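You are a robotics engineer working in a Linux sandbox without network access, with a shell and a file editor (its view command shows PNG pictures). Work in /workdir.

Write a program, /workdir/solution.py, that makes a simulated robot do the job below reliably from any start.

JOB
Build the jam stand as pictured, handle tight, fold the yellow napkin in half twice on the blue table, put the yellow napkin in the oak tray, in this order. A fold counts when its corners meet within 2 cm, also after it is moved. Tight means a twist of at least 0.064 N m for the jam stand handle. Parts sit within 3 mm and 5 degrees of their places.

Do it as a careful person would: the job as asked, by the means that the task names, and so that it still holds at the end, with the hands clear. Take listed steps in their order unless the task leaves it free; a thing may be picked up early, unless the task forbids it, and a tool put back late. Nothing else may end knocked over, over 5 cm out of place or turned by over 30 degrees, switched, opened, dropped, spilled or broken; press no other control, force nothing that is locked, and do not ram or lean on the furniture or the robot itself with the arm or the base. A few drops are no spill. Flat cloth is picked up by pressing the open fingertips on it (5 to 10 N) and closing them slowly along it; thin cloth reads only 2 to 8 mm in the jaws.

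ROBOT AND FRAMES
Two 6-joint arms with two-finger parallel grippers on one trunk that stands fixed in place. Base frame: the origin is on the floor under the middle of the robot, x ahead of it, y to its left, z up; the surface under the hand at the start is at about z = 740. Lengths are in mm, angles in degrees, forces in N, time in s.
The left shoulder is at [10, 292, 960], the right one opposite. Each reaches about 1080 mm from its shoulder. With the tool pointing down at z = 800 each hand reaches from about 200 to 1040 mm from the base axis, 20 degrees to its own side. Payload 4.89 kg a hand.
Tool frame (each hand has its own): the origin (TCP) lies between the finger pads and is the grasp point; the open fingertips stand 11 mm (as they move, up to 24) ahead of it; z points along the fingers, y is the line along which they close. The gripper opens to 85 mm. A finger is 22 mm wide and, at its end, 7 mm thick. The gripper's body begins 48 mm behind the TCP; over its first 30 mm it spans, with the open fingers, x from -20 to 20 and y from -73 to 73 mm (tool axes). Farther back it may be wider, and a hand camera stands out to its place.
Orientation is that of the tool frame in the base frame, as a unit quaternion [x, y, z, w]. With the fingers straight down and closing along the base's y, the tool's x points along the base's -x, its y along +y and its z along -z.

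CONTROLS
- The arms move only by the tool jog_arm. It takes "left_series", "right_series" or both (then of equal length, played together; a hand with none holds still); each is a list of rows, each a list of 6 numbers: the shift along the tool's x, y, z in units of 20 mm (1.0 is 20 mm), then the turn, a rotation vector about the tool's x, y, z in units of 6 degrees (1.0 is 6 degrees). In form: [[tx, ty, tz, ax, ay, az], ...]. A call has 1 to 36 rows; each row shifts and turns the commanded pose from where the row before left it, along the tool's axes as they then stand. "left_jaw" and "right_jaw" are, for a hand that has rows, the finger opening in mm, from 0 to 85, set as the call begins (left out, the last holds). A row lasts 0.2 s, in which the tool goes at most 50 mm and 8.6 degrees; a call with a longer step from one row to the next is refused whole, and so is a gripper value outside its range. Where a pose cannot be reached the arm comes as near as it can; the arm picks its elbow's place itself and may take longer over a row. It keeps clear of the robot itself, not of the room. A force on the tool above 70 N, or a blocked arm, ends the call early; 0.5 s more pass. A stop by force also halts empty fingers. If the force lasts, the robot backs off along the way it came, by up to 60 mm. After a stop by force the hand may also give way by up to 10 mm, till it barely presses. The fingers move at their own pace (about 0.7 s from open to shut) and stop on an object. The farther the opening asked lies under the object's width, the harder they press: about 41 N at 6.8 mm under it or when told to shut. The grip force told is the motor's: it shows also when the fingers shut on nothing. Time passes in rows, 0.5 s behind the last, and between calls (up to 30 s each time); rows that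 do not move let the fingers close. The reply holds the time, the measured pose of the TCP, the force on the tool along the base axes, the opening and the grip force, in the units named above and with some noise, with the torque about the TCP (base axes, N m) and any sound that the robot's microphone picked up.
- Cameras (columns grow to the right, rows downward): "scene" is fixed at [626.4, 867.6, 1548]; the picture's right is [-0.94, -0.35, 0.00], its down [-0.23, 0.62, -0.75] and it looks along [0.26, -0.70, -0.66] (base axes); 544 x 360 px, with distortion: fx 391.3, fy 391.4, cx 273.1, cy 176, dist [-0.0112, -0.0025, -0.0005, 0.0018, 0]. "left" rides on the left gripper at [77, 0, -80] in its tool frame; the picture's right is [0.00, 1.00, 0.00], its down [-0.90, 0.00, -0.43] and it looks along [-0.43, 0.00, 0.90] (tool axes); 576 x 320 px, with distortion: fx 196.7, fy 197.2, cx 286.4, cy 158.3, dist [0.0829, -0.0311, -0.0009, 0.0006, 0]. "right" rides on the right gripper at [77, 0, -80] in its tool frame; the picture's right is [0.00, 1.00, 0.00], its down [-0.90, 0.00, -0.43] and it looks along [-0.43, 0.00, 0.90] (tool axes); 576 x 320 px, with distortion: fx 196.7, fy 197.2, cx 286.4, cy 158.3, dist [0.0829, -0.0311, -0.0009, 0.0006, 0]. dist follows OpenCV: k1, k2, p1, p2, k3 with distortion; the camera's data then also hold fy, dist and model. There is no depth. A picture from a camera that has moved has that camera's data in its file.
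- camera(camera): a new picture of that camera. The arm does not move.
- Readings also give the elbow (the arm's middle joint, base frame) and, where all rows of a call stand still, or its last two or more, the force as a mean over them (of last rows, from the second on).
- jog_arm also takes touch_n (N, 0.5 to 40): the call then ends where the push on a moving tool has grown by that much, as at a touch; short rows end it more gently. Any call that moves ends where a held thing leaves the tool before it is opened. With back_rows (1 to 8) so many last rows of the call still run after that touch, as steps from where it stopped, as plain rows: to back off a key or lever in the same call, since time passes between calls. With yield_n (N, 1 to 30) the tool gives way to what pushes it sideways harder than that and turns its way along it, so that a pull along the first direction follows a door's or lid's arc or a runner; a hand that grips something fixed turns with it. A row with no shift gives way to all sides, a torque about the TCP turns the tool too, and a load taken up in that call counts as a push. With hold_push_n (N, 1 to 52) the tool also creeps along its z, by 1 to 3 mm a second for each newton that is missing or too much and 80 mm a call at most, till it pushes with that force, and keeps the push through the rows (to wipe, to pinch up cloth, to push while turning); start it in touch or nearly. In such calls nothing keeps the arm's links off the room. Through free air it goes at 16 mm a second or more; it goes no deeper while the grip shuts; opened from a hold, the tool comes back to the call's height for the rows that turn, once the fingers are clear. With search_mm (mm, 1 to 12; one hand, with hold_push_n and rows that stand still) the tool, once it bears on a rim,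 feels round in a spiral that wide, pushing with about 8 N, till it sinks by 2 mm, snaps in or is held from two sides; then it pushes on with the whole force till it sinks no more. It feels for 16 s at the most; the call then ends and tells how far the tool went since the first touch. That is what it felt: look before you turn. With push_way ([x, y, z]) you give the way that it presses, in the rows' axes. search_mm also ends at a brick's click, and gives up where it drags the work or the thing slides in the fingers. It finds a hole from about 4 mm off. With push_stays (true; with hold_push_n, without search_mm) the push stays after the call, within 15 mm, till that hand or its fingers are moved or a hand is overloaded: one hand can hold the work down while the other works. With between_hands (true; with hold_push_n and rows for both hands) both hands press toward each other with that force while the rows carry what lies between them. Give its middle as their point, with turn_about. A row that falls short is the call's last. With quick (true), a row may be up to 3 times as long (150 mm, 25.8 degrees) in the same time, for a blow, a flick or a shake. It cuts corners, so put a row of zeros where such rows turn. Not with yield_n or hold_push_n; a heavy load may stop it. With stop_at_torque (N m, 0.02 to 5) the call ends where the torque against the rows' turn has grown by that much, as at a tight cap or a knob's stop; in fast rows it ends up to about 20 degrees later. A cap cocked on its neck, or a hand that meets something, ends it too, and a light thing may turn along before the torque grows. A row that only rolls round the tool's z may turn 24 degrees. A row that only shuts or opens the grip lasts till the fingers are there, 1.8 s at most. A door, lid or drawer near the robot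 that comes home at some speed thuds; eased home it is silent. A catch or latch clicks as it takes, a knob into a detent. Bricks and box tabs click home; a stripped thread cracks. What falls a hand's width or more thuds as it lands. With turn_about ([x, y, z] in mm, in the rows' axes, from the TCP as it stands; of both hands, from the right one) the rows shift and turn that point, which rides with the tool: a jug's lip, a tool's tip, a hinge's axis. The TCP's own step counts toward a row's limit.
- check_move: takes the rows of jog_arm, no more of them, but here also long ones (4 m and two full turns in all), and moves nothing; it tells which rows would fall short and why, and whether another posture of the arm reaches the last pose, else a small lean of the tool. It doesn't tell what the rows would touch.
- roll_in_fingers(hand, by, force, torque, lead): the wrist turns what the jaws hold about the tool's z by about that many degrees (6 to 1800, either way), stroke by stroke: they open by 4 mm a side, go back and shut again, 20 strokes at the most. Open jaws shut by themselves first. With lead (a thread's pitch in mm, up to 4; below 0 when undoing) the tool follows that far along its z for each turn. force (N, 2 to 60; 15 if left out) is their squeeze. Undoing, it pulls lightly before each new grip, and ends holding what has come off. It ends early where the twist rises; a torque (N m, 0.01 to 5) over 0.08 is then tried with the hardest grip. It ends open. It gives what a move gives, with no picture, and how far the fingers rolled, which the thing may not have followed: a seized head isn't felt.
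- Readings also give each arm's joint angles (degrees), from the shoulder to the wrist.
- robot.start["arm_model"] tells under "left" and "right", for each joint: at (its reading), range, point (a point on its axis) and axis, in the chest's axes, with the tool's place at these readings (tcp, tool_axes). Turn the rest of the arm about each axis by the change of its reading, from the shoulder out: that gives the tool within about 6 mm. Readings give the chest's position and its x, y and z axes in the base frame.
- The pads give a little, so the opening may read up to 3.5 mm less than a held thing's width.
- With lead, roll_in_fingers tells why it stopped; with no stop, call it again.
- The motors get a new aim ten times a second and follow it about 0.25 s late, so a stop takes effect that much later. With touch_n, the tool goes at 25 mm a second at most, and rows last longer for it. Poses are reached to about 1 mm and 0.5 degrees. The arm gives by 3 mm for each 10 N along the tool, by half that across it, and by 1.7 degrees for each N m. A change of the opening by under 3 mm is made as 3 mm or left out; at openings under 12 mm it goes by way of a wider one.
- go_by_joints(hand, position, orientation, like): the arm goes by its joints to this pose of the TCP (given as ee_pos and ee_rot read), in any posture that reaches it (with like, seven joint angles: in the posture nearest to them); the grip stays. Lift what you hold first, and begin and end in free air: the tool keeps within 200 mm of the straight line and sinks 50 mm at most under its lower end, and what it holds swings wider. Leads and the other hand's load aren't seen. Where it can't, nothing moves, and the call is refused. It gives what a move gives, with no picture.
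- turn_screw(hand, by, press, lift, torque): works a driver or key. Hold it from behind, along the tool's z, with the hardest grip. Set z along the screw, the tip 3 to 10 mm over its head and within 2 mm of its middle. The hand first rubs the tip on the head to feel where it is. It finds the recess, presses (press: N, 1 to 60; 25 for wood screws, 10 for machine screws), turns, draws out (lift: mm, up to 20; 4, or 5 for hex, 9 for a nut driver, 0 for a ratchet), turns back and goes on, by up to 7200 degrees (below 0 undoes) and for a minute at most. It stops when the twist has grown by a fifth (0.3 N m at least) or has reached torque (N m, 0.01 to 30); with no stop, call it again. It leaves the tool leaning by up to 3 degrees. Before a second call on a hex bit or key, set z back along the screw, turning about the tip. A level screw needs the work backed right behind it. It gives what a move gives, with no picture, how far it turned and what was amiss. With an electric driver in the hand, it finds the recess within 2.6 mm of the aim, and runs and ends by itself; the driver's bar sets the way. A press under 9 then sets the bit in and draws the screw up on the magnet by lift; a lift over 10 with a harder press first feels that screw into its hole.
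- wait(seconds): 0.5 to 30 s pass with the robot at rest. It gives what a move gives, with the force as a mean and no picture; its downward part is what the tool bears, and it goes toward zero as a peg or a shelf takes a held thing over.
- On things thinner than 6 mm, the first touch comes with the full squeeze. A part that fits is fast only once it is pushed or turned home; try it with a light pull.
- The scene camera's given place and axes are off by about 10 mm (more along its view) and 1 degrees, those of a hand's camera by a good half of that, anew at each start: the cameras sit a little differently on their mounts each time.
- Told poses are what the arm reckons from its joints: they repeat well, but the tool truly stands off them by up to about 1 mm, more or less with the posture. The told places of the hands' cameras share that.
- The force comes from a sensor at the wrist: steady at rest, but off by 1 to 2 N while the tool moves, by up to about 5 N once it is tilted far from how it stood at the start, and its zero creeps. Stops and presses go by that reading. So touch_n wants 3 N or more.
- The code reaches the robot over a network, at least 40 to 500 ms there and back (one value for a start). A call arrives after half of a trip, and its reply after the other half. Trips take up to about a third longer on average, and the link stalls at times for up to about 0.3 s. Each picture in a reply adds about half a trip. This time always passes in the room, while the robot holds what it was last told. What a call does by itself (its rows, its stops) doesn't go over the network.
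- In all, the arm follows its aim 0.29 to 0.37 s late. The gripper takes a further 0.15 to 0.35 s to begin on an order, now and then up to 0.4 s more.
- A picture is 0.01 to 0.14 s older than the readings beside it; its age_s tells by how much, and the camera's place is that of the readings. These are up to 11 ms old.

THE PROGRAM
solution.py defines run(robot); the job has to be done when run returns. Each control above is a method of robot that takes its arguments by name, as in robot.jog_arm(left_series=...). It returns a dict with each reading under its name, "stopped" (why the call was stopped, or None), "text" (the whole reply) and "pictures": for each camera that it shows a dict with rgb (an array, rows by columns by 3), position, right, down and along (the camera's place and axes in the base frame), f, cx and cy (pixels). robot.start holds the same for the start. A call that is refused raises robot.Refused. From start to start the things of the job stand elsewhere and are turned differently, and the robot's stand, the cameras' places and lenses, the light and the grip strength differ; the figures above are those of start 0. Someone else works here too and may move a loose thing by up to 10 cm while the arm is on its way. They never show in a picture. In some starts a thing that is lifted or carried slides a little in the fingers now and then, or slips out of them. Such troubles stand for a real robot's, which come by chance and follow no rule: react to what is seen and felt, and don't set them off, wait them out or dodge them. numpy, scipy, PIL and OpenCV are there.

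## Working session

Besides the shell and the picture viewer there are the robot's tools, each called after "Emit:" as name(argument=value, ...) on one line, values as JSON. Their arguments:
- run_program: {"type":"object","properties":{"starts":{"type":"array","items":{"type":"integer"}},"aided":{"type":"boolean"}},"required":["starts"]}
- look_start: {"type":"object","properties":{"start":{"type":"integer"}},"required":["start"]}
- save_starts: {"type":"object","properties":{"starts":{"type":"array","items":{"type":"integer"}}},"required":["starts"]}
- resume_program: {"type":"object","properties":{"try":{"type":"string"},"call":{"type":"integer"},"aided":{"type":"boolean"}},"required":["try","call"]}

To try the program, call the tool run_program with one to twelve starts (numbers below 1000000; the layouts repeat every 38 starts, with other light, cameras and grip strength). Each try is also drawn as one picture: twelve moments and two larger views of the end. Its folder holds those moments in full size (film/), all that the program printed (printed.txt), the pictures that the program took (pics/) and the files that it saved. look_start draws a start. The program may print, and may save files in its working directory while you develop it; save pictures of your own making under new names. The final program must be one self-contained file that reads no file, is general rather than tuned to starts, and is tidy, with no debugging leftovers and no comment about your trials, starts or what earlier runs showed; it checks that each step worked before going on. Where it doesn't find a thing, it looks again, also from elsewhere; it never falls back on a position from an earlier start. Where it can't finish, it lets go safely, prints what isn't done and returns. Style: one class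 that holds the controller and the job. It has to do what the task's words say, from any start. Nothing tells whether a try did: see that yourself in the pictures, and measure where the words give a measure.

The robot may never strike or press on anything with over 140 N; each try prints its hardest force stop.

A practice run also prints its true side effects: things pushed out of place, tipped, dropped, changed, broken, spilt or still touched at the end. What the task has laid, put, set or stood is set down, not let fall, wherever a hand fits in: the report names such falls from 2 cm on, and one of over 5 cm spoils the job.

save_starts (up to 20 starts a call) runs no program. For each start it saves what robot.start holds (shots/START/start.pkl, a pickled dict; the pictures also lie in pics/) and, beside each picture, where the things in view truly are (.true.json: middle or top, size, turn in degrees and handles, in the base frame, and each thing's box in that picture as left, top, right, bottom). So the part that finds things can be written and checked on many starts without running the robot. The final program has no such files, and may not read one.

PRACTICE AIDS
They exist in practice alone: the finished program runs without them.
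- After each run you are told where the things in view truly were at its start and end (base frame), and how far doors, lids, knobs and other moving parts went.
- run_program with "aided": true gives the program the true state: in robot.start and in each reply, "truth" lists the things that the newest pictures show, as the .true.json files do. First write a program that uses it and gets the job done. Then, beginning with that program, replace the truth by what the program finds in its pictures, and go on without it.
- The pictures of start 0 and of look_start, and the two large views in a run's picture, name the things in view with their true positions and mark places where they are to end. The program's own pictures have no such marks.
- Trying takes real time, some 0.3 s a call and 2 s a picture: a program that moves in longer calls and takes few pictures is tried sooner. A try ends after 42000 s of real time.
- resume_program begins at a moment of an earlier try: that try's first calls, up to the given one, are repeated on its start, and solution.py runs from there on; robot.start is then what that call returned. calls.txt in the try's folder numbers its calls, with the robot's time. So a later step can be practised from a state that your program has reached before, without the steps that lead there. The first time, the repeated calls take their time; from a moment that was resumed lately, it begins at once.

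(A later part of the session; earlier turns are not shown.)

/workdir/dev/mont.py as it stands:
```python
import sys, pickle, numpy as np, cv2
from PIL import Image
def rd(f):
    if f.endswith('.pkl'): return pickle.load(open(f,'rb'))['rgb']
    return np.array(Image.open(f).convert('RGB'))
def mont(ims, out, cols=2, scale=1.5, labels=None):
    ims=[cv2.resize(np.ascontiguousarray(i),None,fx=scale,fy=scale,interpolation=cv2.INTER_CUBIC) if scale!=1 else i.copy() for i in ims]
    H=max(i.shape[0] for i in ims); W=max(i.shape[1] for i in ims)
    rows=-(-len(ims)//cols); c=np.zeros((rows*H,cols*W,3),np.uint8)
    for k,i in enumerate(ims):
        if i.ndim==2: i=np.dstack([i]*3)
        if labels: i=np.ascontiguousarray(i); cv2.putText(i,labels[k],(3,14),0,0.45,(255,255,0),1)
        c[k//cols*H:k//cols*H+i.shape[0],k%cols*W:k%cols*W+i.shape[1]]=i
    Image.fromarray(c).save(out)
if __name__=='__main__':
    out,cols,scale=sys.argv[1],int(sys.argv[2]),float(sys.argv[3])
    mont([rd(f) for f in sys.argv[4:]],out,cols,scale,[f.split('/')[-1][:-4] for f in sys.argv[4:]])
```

View /workdir/view/a.png

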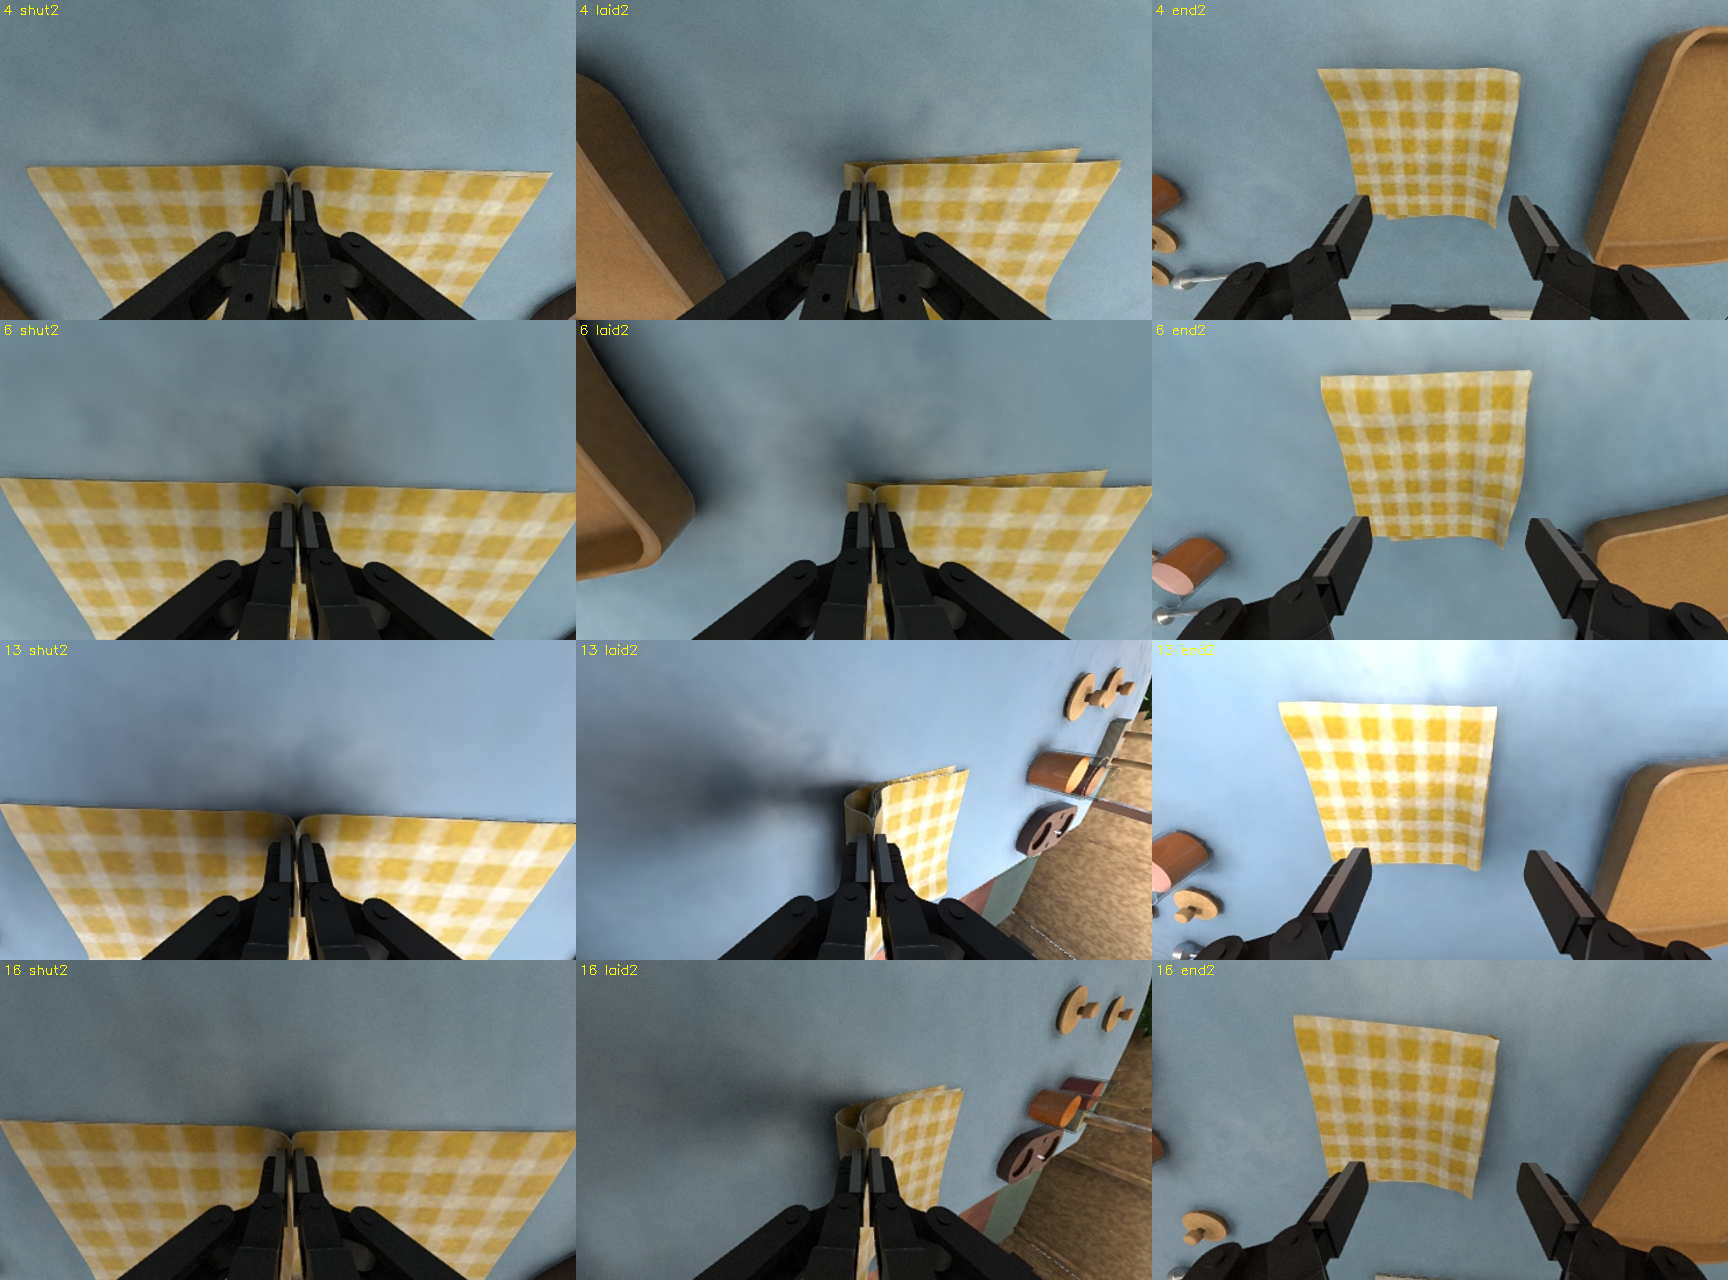

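View /workdir/view/b.png

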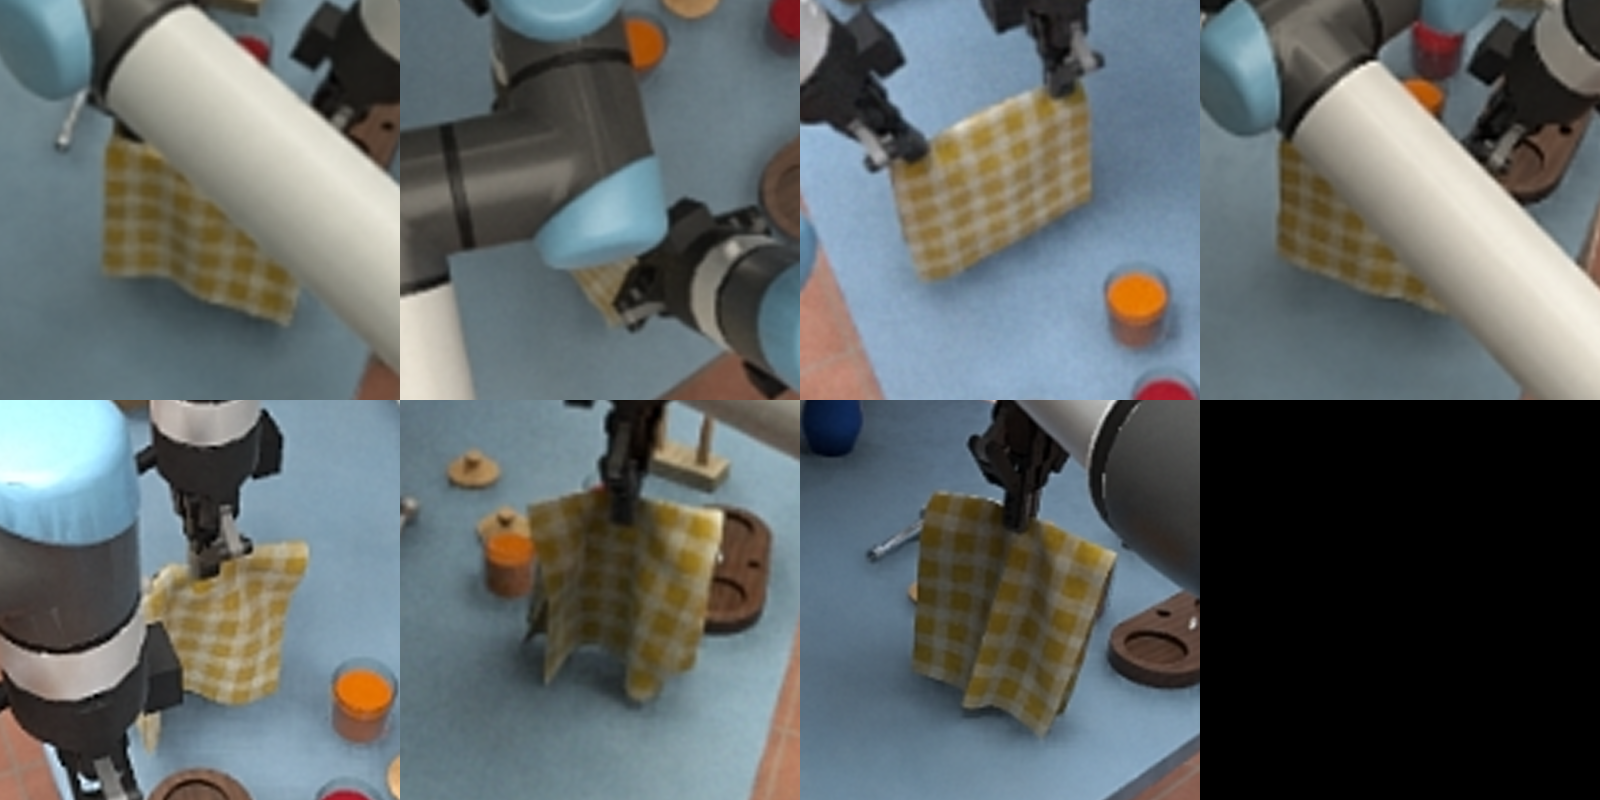

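```bash
cd /workdir; cat > dev/show.sh <<'EOF'
#!/bin/bash
# compact log
grep -E "^(L|R|VAR|rho|socket|   T|RES|NAP)" $1 | sed -e 's/hand): the force.*//' -e 's/\.0\([],]\)/\1/g' -e "s/'//g" -e 's/{name: //' -e 's/centre: //' -e 's/foot_top_z/z/' -e 's/stopped in row/stop/' -e 's/ T \[[^]]*\]//' -e 's/the right tool went since the first touch/went/' -e 's/jam stand //' | awk '!/^   T/ || !seen[$0]++' | cut -c1-${2:-200}
EOF
chmod +x dev/show.sh; dev/show.sh runs/009_start0/log.txt | tail -n +48 | grep -vE "^R  err"; for s in 24 11 14 2; do echo == $s; dev/show.sh runs/009_start$s/log.txt | grep -vE "^(R|L)  err" | grep -vE "marm|rasp|lid|spoon" | head -24; done
```

```text
R grip err [ 0.4  0.3 -0.4] 0.4 t 182.2 [827.4, -197.7, 796.6] F [1.02, 0.13, 0.52] w 55.5 41.4  
   T marmalade pot, [679, -237, 794], yaw: -97, tilt: 0, z: [764, 824]}
R search err [ -0.7  -0.5 -11.4] 0.4 t 190.8 [677.8, -237.8, 809.6] F [-1.47, 0.76, 4.88] w 55.5 40.4 stop 3 (right hand): it sank and bears again, or is held fro [went: [-0.7, -0.5, -8.1]]
R open err [0. 0. 0.] 0.4 t 192.6 [677.8, -237.8, 809.6] F [0.89, -0.15, 0.89] w 68.4 0.0  
   T marmalade pot, [679, -238, 783], yaw: -97, tilt: 0, z: [753, 813]}
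R grip err [0. 0. 0.] 0.0 t 201.5 [739.8, -274.5, 929.3] F [0.31, 0.15, 0.2] w 45.3 0.1  
R search err [ -0.1   0.9 -80. ] 0.0 t 215.6 [739, -275.3, 848.2] F [0.85, -0.46, 0.59] w 45.3 0.1  
R open err [0.  0.  0.1] 0.5 t 217.4 [739, -275.3, 848.3] F [0.86, -0.58, 0.58] w 68.4 0.1  
R grip err [0. 0. 0.] 0.0 t 226.2 [690.3, -293.9, 929.2] F [0.53, -0.16, 0.22] w 5.1 0.1  
R search err [  6.8   1.7 -29.9] 0.7 t 246.7 [698, -292.4, 901.7] F [-0.1, -1.24, 7.69] w 4.8 0.9  [right hand out of reach, approached as far as the arm can: row 3 (row 3: joint 6 at its end (1 is at
R open err [-0.3  0.3  2.2] 0.6 t 249.2 [698.1, -292.3, 901.5] F [0.86, -0.47, -0.21] w 32.1 0.0  
R grip err [-1.8 -0.9  0.8] 0.4 t 258.4 [918.2, -272.9, 779.8] F [0.63, -0.2, 0.89] w 18.0 41.0  
   T jam pot lid, [679, -236, 834], yaw: -82, tilt: 0, z: [819, 848]}
R search err [ -2.9  -0.9 -14.9] 1.6 t 281.3 [676.6, -238.5, 843.7] F [0.13, -0.69, 7.56] w 17.1 40.7  [went: [-2.2, -1.1, -3.1]]
R open err [ 0.4 -0.7  2.5] 0.2 t 283.5 [676.5, -238.6, 843.6] F [0.88, -0.76, 0.47] w 32.1 0.1  
   T jam pot lid, [677, -238, 821], yaw: -65, tilt: 0, z: [807, 836]}
R grip err [0.1 0.2 1. ] 0.7 t 293.2 [822.1, -462.8, 853] F [0.32, -0.13, 0.56] w 23.7 39.8  
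   T jam spoon, [716, -286, 824], yaw: -84, tilt: 1, z: [766, 883]}
   T spoon block, [848, -465, 751], yaw: -94, tilt: 0, z: [740, 762]}
R search err [ -3.4   0.  -26.6] 0.5 t 316.3 [712, -286.8, 848.8] F [0.35, -0.6, 7.52] w 23.7 39.8  [went: [-3.3, -0.4, -3.9]]
R open err [ 0.1 -0.4  2.3] 0.5 t 318.6 [711.9, -286.7, 848.8] F [0.35, -0.58, 0.5] w 36.0 0.1  
   T jam spoon, [717, -287, 804], yaw: -82, tilt: 0, z: [746, 862]}
R grip err [-0.5  0.8  0.4] 0.7 t 327.6 [873.5, -466.2, 852.4] F [0.42, -0.23, -0.01] w 23.7 39.3  
   T jam spoon, [652, -294, 825], yaw: -84, tilt: 1, z: [767, 884]}
R search err [  0.2   0.1 -26.9] 0.5 t 351.4 [651.8, -293.3, 848.7] F [0.22, -0.92, 7.35] w 23.7 39.1  [went: [0, 0.1, -3.7]]
R open err [-0.2 -0.1  2. ] 0.5 t 353.6 [651.5, -293.4, 848.8] F [0.02, -0.54, -0.06] w 36.0 0.0  
   T jam spoon, [654, -295, 804], yaw: -83, tilt: 0, z: [746, 862]}
   T base, [685, -291, 755], yaw: -83, tilt: 0, z: [740, 771]}
   T marmalade pot, [678, -238, 783], yaw: -85, tilt: 0, z: [753, 813]}
   T jam spoon, [654, -294, 804], yaw: -83, tilt: 0, z: [746, 862]}
   T handle, [685, -291, 820], yaw: -38, tilt: 0, z: [762, 878]}
== 24
VAR (15, 0, 1.0)
   T base, [676, -272, 755], yaw: -89, tilt: 0, z: [740, 771]}
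   T handle, [1067, -205, 751], yaw: 175, tilt: 87, z: [728, 774]}
rho 25 depth 1.6280115852988795 [   1.7   84.3   14.9  125.    80.9 -265.3]
R touch err [ 0.1 -0.1  1.7] 0.2 t 12.1 [1058.3, -218.4, 769.8] F [-2, -1.8, 3.5] w 19.7 0.1  
R grip err [-0.4 -0.3  1.4] 0.2 t 13.9 [1058.4, -218.2, 768.4] F [-0.78, -1.29, 2.49] w 9.7 34.5  
   T handle, [1067, -205, 752], yaw: 179, tilt: 87, z: [728, 775]}
socket [65.7 -0.2 36.3] [-1.  -0.  -0.3]
   T handle, [675, -272, 842], yaw: -67, tilt: 0, z: [784, 900]}
R down err [0.9 0.2 7. ] 0.1 t 25.3 [658.6, -273.8, 837.1] F [-0.7, -4.3, 1.1] w 9.7 33.8 stop 9 (right 
   T base, [676, -272, 756], yaw: -88, tilt: 0, z: [740, 771]}
   T handle, [676, -272, 823], yaw: -67, tilt: 0, z: [765, 881]}
R open err [-0.4  0.6  0.1] 0.1 t 27.6 [657.7, -273.3, 837.1] F [-2.31, -4.7, 0.35] w 29.7 0.1  
   T base, [676, -272, 755], yaw: -88, tilt: 0, z: [740, 771]}
R roll t 67.5 [675.1, -272.7, 873.5] F [-0.42, -0.16, -0.01] w 41.3 0.0  [fingers rolled: 360.0, strokes: 4]
   T base, [675, -272, 755], yaw: -90, tilt: 0, z: [740, 771]}
   T handle, [675, -272, 822], yaw: -67, tilt: 0, z: [764, 880]}
R roll t 128.5 [676.8, -272.5, 872.2] F [-0.62, -0.1, -0.79] w 41.3 0.1 the twist at the wrist rose to the torque asked for [fingers rolled: 710.0, strokes: 7]
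   T base, [677, -272, 755], yaw: -101, tilt: 0, z: [740, 771]}
   T handle, [677, -272, 820], yaw: -72, tilt: 0, z: [762, 878]}
R grip err [ 0.1 -0.1  0.2] 0.2 t 140.3 [817.1, -197.1, 797.2] F [-0.5, 0.22, 0.36] w 55.9 33.0  
R search err [ -4.   -2.6 -14.5] 1.0 t 162.2 [683.8, -223.4, 808.4] F [-0.06, 0.63, 5.29] w 55.9 32.8  [went: [-3.4, -3.4, -1.6]]
R open err [ 0.7 -0.8  2. ] 1.0 t 164.5 [683.8, -223.4, 808.5] F [0.27, -0.18, -1.04] w 68.0 0.0  
R grip err [0.  0.  0.1] 0.0 t 173.1 [719.7, -262, 929.6] F [-0.45, 0.4, -0.39] w 45.1 0.1  
== 11
VAR (20, 2, 1.25)
   T base, [690, -272, 755], yaw: -93, tilt: 0, z: [740, 771]}
   T handle, [952, -220, 751], yaw: -175, tilt: 87, z: [728, 774]}
rho 0 depth 7.748897252154646 [-1.2 75.  24.7 97.9 73.4 83.6]
R touch err [-0.1 -0.5  4.2] 0.1 t 12.2 [953.1, -233.7, 766.6] F [0.7, -1.1, 0.1] w 20.3 0.2 stop 4 (right 
R grip err [0.  0.  0.3] 0.1 t 13.9 [953.1, -233.7, 766.9] F [0.53, -0.68, 0.42] w 9.6 33.9  
   T handle, [952, -219, 751], yaw: -171, tilt: 87, z: [728, 775]}
socket [63.2  0.2 38.9] [-0.9 -0.  -0.3]
   T handle, [689, -272, 840], yaw: -35, tilt: 0, z: [782, 898]}
R down err [0.  0.8 9. ] 0.3 t 24.7 [675.4, -273.2, 838.9] F [1.5, -3.6, 1.5] w 9.6 34.5 stop 7 (right 
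   T base, [690, -272, 756], yaw: -93, tilt: 0, z: [740, 771]}
   T handle, [689, -272, 823], yaw: -35, tilt: 0, z: [765, 881]}
R open err [ 0.2 -0.  -0.1] 0.3 t 26.8 [675.3, -273.2, 838.8] F [0.61, -3.58, 1.1] w 30.4 0.1  
   T handle, [690, -272, 823], yaw: -35, tilt: 0, z: [765, 881]}
L touch err [-2.6  7.4 33.6] 0.1 t 51.2 [679.7, -189.7, 785.6] F [-0.8, 0.9, 1.2] w 0.0 27.4 stop 12 (left 
L stay err [ 0.2 -0.9 -3.9] 0.7 t 52.5 [679.5, -190.1, 784] F [0.44, 0.07, 7.54] w 0.0 27.2  
R roll t 84.5 [689.9, -271.7, 873.5] F [0.39, -0.49, -0.61] w 41.2 0.1  [fingers rolled: 360.0, strokes: 4]
   T handle, [690, -272, 822], yaw: -36, tilt: 0, z: [764, 880]}
R roll t 145.7 [689.6, -271.1, 873.4] F [-0.13, 0.26, -0.44] w 41.2 0.1 the twist at the wrist rose to the torque asked for [fingers rolled: 718.0, strokes: 7]
   T base, [687, -270, 755], yaw: -96, tilt: 0, z: [740, 771]}
   T handle, [687, -270, 820], yaw: -38, tilt: 0, z: [762, 877]}
   T base, [685, -268, 755], yaw: -95, tilt: 0, z: [740, 771]}
   T handle, [685, -268, 820], yaw: -36, tilt: 0, z: [762, 878]}
R grip err [ 0.3 -0.4 -0.3] 0.5 t 161.5 [802.3, -249.4, 796.7] F [-0.21, -0.05, -0.4] w 56.0 33.3  
== 14
VAR (5, 1, 1.0)
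   T base, [679, -344, 755], yaw: -82, tilt: 0, z: [740, 771]}
   T handle, [1070, -228, 751], yaw: -163, tilt: 87, z: [728, 774]}
rho 28 depth 2.720030485451336 [  0.2  84.8  14.3 125.4  80.3  73.5]
R touch err [-0.  -0.3  1. ] 0.2 t 13.5 [1065.8, -240.6, 767] F [-1.3, 0, -0.7] w 19.9 0.0 stop 4 (right 
R grip err [0.2 0.1 0.2] 0.2 t 15.4 [1066, -240.5, 767.2] F [-0.91, 0.21, -0.8] w 9.8 43.9  
   T handle, [1072, -228, 752], yaw: -160, tilt: 87, z: [729, 775]}
socket [67.9 -0.8 23.3] [-1.   0.  -0.1]
   T handle, [681, -343, 842], yaw: -73, tilt: 0, z: [784, 900]}
R search err [ -1.8  -1.2 -10.8] 0.8 t 29.4 [659.9, -345.9, 832.9] F [-0.8, 0.75, 3.28] w 9.8 43.7 stop 3 (right hand): it sank and bears again, or is held fro [right hand out of reach, approached as 
   T base, [679, -344, 756], yaw: -82, tilt: 0, z: [740, 771]}
   T handle, [679, -344, 823], yaw: -71, tilt: 0, z: [765, 881]}
R open err [0.1 0.  0.1] 0.8 t 32.2 [660, -345.9, 833] F [0.15, 0.97, -1.25] w 30.4 0.1  
   T base, [678, -344, 755], yaw: -82, tilt: 0, z: [740, 771]}
   T handle, [678, -344, 823], yaw: -71, tilt: 0, z: [765, 881]}
L touch err [-2.5  5.2 29.5] 0.2 t 59.2 [657, -264.4, 781.5] F [1.5, -1.4, -0.4] w 0.0 33.1 stop 12 (left 
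L stay err [ 0.4 -0.8 -4.1] 0.8 t 60.8 [657.1, -265, 779.7] F [1.24, -2.21, 7.93] w 0.0 33.1  
R roll t 92.2 [677.6, -343.2, 872.2] F [-0.29, -0.43, -0.39] w 41.0 0.0  [fingers rolled: 360.0, strokes: 4]
   T base, [678, -342, 758], yaw: -82, tilt: 2, z: [739, 777]}
   T handle, [678, -339, 824], yaw: -41, tilt: 2, z: [766, 883]}
R roll t 152.6 [678, -341.8, 868.9] F [0.47, -0.25, -0.76] w 41.0 0.1 the twist at the wrist rose to the torque asked for [fingers rolled: 724.0, strokes: 7]
   T base, [677, -341, 756], yaw: -83, tilt: 0, z: [740, 772]}
   T handle, [677, -341, 820], yaw: -64, tilt: 0, z: [762, 878]}
   T base, [677, -338, 755], yaw: -82, tilt: 0, z: [740, 771]}
== 2
VAR (-15, 1, 1.0)
   T base, [679, -274, 755], yaw: -85, tilt: 0, z: [740, 771]}
   T handle, [1080, -227, 751], yaw: -142, tilt: 87, z: [728, 774]}
rho 27 depth -0.3240238058381026 [  2.8  86.5  13.5 132.4  90.   57.7]
R touch err [-0.4 -0.3  2.4] 0.3 t 12.8 [1075.4, -235.7, 770.3] F [-0.8, -0.5, 2.3] w 19.6 0.1  
R grip err [-0.6 -0.   1.3] 0.3 t 14.6 [1075.2, -235.4, 769.2] F [-0.08, 0.2, 1.91] w 9.6 43.7  
   T handle, [1080, -227, 752], yaw: -138, tilt: 87, z: [728, 775]}
socket [65.8  0.1  3.2] [-1.  -0.   0.3]
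   T handle, [706, -270, 916], yaw: -68, tilt: 8, z: [856, 976]}
R search err [-0.5  0.9 -5.7] 0.6 t 35.0 [687.4, -270.2, 914.8] F [2.32, 0.91, -0.16] w 9.6 43.8  [right hand out of reach, approached as far as the arm can: row 3 (row 3: joint 4 at its end (1 is at 
   T handle, [706, -269, 908], yaw: -68, tilt: 9, z: [848, 968]}
R open err [0. 0. 0.] 0.6 t 37.5 [687.4, -270.2, 914.8] F [2.38, 0.94, 0.43] w 29.6 0.0  
   T handle, [783, -257, 751], yaw: -99, tilt: 87, z: [728, 774]}
R grip err [-0.7  0.3  0.2] 0.2 t 53.2 [788.3, -223.7, 797.2] F [-0.02, 0.07, 0.56] w 55.6 43.5  
R search err [ -0.2  -0.9 -13.1] 0.5 t 75.4 [674.1, -221.6, 810] F [-0.1, 0.88, 5.81] w 55.6 43.6  [went: [0.5, 0, -0.1]]
R open err [-0.   0.6  2. ] 0.4 t 78.0 [674.1, -221.5, 809.9] F [0.16, 0.16, -0.05] w 68.0 0.1  
R grip err [ 0.   0.  -0.9] 0.0 t 87.0 [733.9, -272.7, 928.1] F [0.18, 0.05, 0.13] w 45.2 0.0  
R search err [ -0.2   0.3 -80. ] 0.0 t 101.2 [734.1, -273.5, 847.9] F [0.32, 0.04, 0.35] w 45.2 0.0  
R open err [ 0.  -0.1  0. ] 0.5 t 103.2 [734.1, -273.6, 847.9] F [0.27, 0.02, 0.23] w 68.0 0.0  
R grip err [0. 0. 0.] 0.0 t 112.0 [682, -277, 929.3] F [-0.1, 0.16, 0.25] w 4.8 0.2  
R search err [  0.1   1.  -80.3] 0.0 t 126.2 [682.5, -277, 849] F [0.3, 0.06, 0.52] w 4.8 0.0  
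R open err [-0.1  0.   0.1] 0.4 t 128.0 [682.4, -277, 849.1] F [0.46, 0.13, 0.5] w 31.6 0.1  
R grip err [ 0.3 -0.9  0.3] 0.4 t 137.6 [887.3, -236.9, 779.3] F [0.27, 0.04, 0.21] w 17.6 43.8  
R search err [ -1.    0.5 -14.4] 1.5 t 160.2 [672.9, -221.5, 843.7] F [0.31, 0.03, 7.69] w 17.2 43.8  [went: [-1, 0.5, -2.2]]
```

```bash
cd /workdir; ls runs/009_start0/*.pkl | xargs -n1 basename | tr '\n' ' '; python3 dev/mont.py view/a.png 3 1.1 runs/009_start0/p0[3-9]*.pkl runs/009_start0/p1[0-3]*.pkl runs/009_start0/*_end.pkl
```

```text
p01_left_card.pkl p02_right_over.pkl p03_right_handle.pkl p04_right_handle.pkl p05_right_held.pkl p06_right_above.pkl p07_right_set.pkl p08_right_free.pkl p09_right_back.pkl p10_right_top.pkl p11_right_rolled.pkl p12_right_rolled.pkl p13_right_built.pkl p14_right_pot.pkl p15_right_pot_above.pkl p16_right_pot_set.pkl p17_right_pot.pkl p18_right_pot_above.pkl p19_right_pot_set.pkl p20_right_pots.pkl p21_right_lid.pkl p22_right_lid_above.pkl p23_right_lid_set.pkl p24_right_lid.pkl p25_right_lid_above.pkl p26_right_lid_set.pkl p27_right_spoon.pkl p28_right_spoon_above.pkl p29_right_spoon_set.pkl p30_right_spoon.pkl p31_right_spoon_above.pkl p32_right_spoon_set.pkl p33_right_end.pkl 
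```

View /workdir/view/a.png

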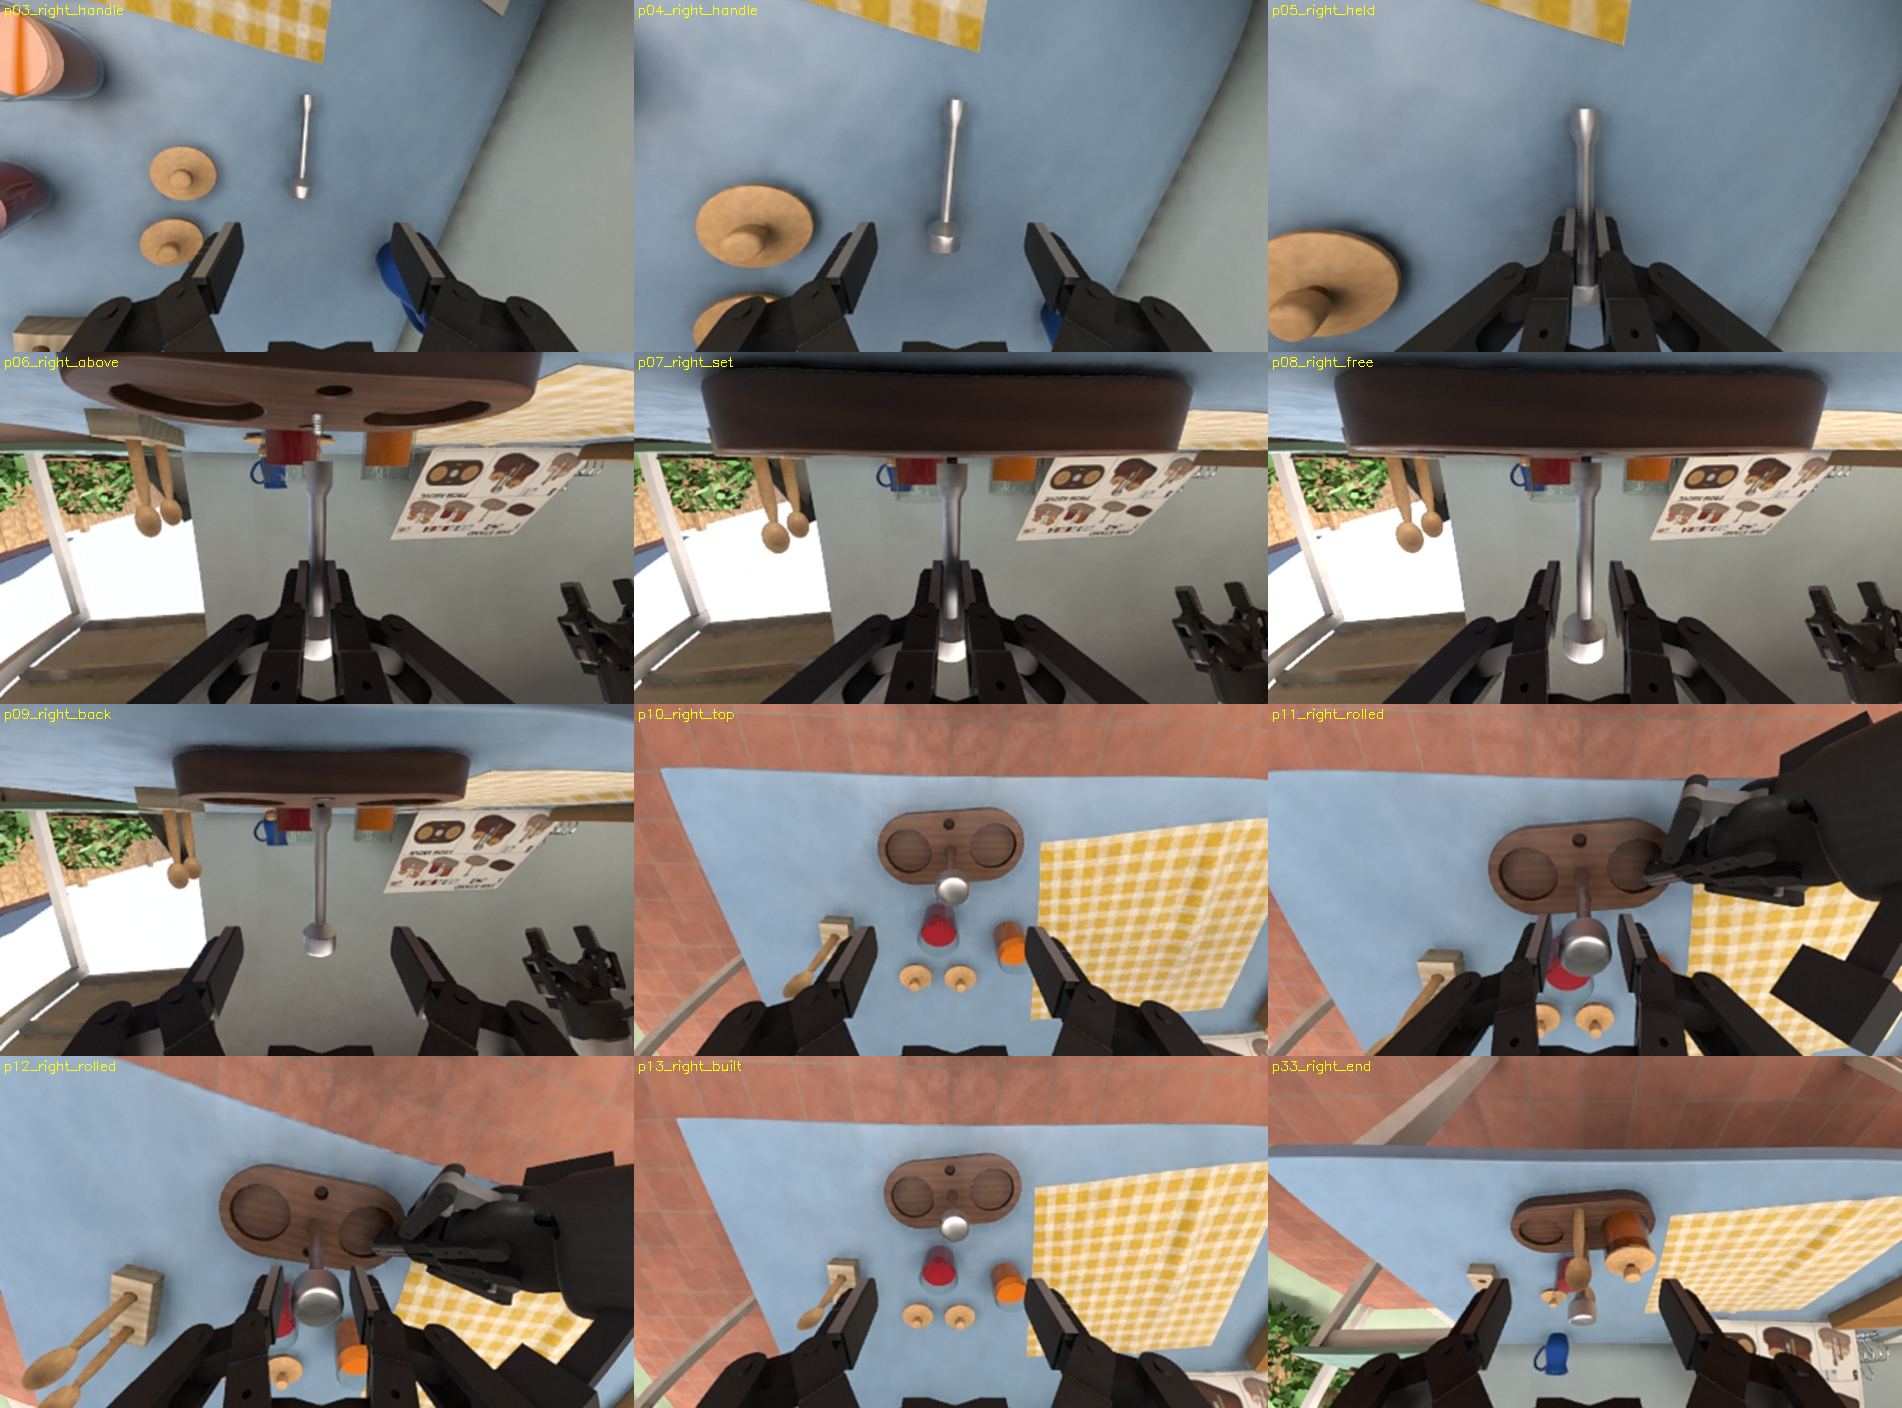

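```bash
cd /workdir; dev/show.sh runs/009_start14/log.txt 170| grep -E "marm|grip|search" | head -14;  dev/show.sh runs/009_start14/log.txt 170| grep -E "spoon|base" | tail -12; echo; dev/show.sh runs/009_start11/log.txt 150| grep -vE "^R  err" | tail -16; cat runs/009_start14/printed.txt | head; ls runs/009_start14/; grep -il "slid\|slip\|left the tool" runs/*/log.txt runs/*/calls.txt
```

```text
   T marmalade pot, [793, -217, 770], yaw: -98, tilt: 0, z: [740, 800]}
R grip err [0.2 0.1 0.2] 0.2 t 15.4 [1066, -240.5, 767.2] F [-0.91, 0.21, -0.8] w 9.8 43.9  
R search err [ -1.8  -1.2 -10.8] 0.8 t 29.4 [659.9, -345.9, 832.9] F [-0.8, 0.75, 3.28] w 9.8 43.7 stop 3 (right hand): it sank and bears again, or is held fro [right han
R grip err [-0.5  0.7 -0.3] 0.5 t 170.4 [792.5, -216.3, 796.7] F [-0.14, -0.54, -0.35] w 56.2 44.1  
   T marmalade pot, [811, -213, 770], yaw: -101, tilt: 0, z: [740, 800]}
R search err [ -0.2  -0.4 -80. ] 0.4 t 186.0 [729.1, -252.5, 819.7] F [-0.33, -0.23, -0.32] w 44.9 0.3  
R grip err [0. 0. 0.] 0.0 t 197.9 [760.4, -287.6, 929.8] F [-0.57, -0.32, -0.31] w 44.9 0.0  
R search err [ -0.3   0.7 -80.1] 0.0 t 212.5 [760.7, -287.9, 848.5] F [-0.51, -0.38, -0.63] w 44.9 0.1  
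R grip err [0.  0.  0.1] 0.0 t 224.8 [693.4, -339.6, 929.6] F [-0.44, -0.9, -1.04] w 4.3 0.0  
R search err [  6.1  -1.6 -70.4] 0.4 t 239.2 [701, -342, 858.3] F [1.25, -0.44, 4.11] w 4.3 0.1 stop 3 (right hand): it sank and bears again, or is held fro [went: [5.7, 
R grip err [-0.4 -0.5 -0.2] 1.7 t 251.8 [947.6, -251.5, 778.8] F [-0.4, -0.74, -0.47] w 17.6 43.7  
R search err [  4.1   3.3 -12. ] 0.9 t 268.3 [815.1, -209.7, 831] F [-1.73, -1.2, 6.64] w 17.2 43.5 stop 3 (right hand): it sank and bears again, or is held fro [went: [2
R grip err [ 0.5 -0.7  0. ] 1.0 t 280.1 [873.5, -445.7, 852] F [-0.65, -0.9, -0.24] w 23.8 33.0  
R search err [-2.1 -3.1 -7.1] 1.2 t 302.2 [709.1, -335, 864] F [-0.71, -0.78, 7.01] w 23.0 33.0  [went: [-2.5, -3.4, -4]]
   T base, [678, -342, 758], yaw: -82, tilt: 2, z: [739, 777]}
   T base, [677, -341, 756], yaw: -83, tilt: 0, z: [740, 772]}
   T base, [677, -338, 755], yaw: -82, tilt: 0, z: [740, 771]}
   T jam spoon, [711, -332, 821], yaw: -82, tilt: 0, z: [763, 879]}
   T spoon block, [897, -453, 751], yaw: -107, tilt: 0, z: [740, 762]}
   T jam spoon, [702, -339, 812], yaw: -106, tilt: 9, z: [753, 872]}
   T jam spoon, [708, -328, 804], yaw: -104, tilt: 0, z: [746, 862]}
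   T jam spoon, [676, -337, 889], yaw: -89, tilt: 126, z: [850, 928]}
   T jam spoon, [716, -326, 804], yaw: -103, tilt: 0, z: [746, 862]}
   T jam spoon, [693, -378, 768], yaw: 50, tilt: 89, z: [755, 782]}
   T base, [685, -333, 755], yaw: -77, tilt: 0, z: [740, 771]}
   T jam spoon, [691, -381, 767], yaw: 50, tilt: 92, z: [759, 774]}

   T spoon block, [743, -419, 751], yaw: -80, tilt: 0, z: [740, 762]}
R search err [-1.8  1.4 -9.8] 0.3 t 303.4 [715, -269.6, 862.5] F [-0.13, -0.37, 7.05] w 23.5 31.2  [went: [-1.8, 0.7, -3.9]]
R open err [-0.1 -0.2  2.4] 0.3 t 305.6 [715, -269.6, 862.6] F [0.12, -0.55, -0.5] w 36.0 0.1  
   T jam spoon, [718, -270, 820], yaw: -93, tilt: 1, z: [762, 878]}
R grip err [ 0.2  0.7 -2.3] 0.3 t 312.8 [768.2, -413.3, 849.7] F [0.5, -0.48, 0.38] w 23.5 31.7  
   T jam spoon, [717, -271, 820], yaw: -93, tilt: 0, z: [762, 878]}
   T jam spoon, [653, -266, 822], yaw: -95, tilt: 1, z: [764, 881]}
R search err [ -2.2  -0.2 -10. ] 0.5 t 334.4 [650.8, -265.5, 862.2] F [-0.78, -0.4, 7.35] w 24.1 32.3  [went: [-2.2, -0.1, -3.4]]
R open err [-0.1 -0.1  2.2] 0.6 t 336.5 [650.9, -265.5, 862.2] F [0.04, -0.38, -1.12] w 36.0 0.0  [heard: thud]
   T jam spoon, [721, -274, 820], yaw: -87, tilt: 0, z: [762, 878]}
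   T jam spoon, [492, -183, 6], yaw: 70, tilt: 90, z: [-4, 16]}
   T base, [680, -272, 755], yaw: -99, tilt: 0, z: [740, 771]}
   T marmalade pot, [688, -219, 783], yaw: -78, tilt: 0, z: [753, 813]}
   T jam pot lid, [687, -219, 821], yaw: -86, tilt: 0, z: [807, 836]}
   T jam spoon, [492, -183, 6], yaw: 70, tilt: 90, z: [-3, 15]}
   T handle, [680, -272, 820], yaw: -40, tilt: 0, z: [762, 878]}
calls.txt
film
film.png
log.txt
p01_left_card.pkl
p02_right_over.pkl
p03_right_handle.pkl
p04_right_handle.pkl
p05_right_held.pkl
p06_right_above.pkl
p07_right_set.pkl
p08_right_free.pkl
p09_right_back.pkl
p10_right_top.pkl
p11_right_rolled.pkl
p12_right_rolled.pkl
p13_right_built.pkl
p14_right_pot.pkl
p15_right_pot_above.pkl
p16_right_pot_set.pkl
p17_right_pot.pkl
p18_right_pot_above.pkl
p19_right_pot_set.pkl
p20_right_pots.pkl
p21_right_lid.pkl
p22_right_lid_above.pkl
p23_right_lid_set.pkl
p24_right_lid.pkl
p25_right_lid_above.pkl
p26_right_lid_set.pkl
p27_right_spoon.pkl
p28_right_spoon_above.pkl
p29_right_spoon_set.pkl
p30_right_spoon.pkl
p31_right_spoon_above.pkl
p32_right_spoon_set.pkl
p33_right_end.pkl
pics
printed.txt
solution.py
runs/009_start14/log.txt
runs/009_start24/log.txt
```

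```bash
cd /workdir; python3 dev/mont.py view/a.png 3 1.1 runs/009_start0/p1[456]*.pkl runs/009_start0/p2[4-9]*.pkl runs/009_start0/p3[0-2]*.pkl runs/009_start14/p1[3-5]*.pkl
```

```text
(no output)
```

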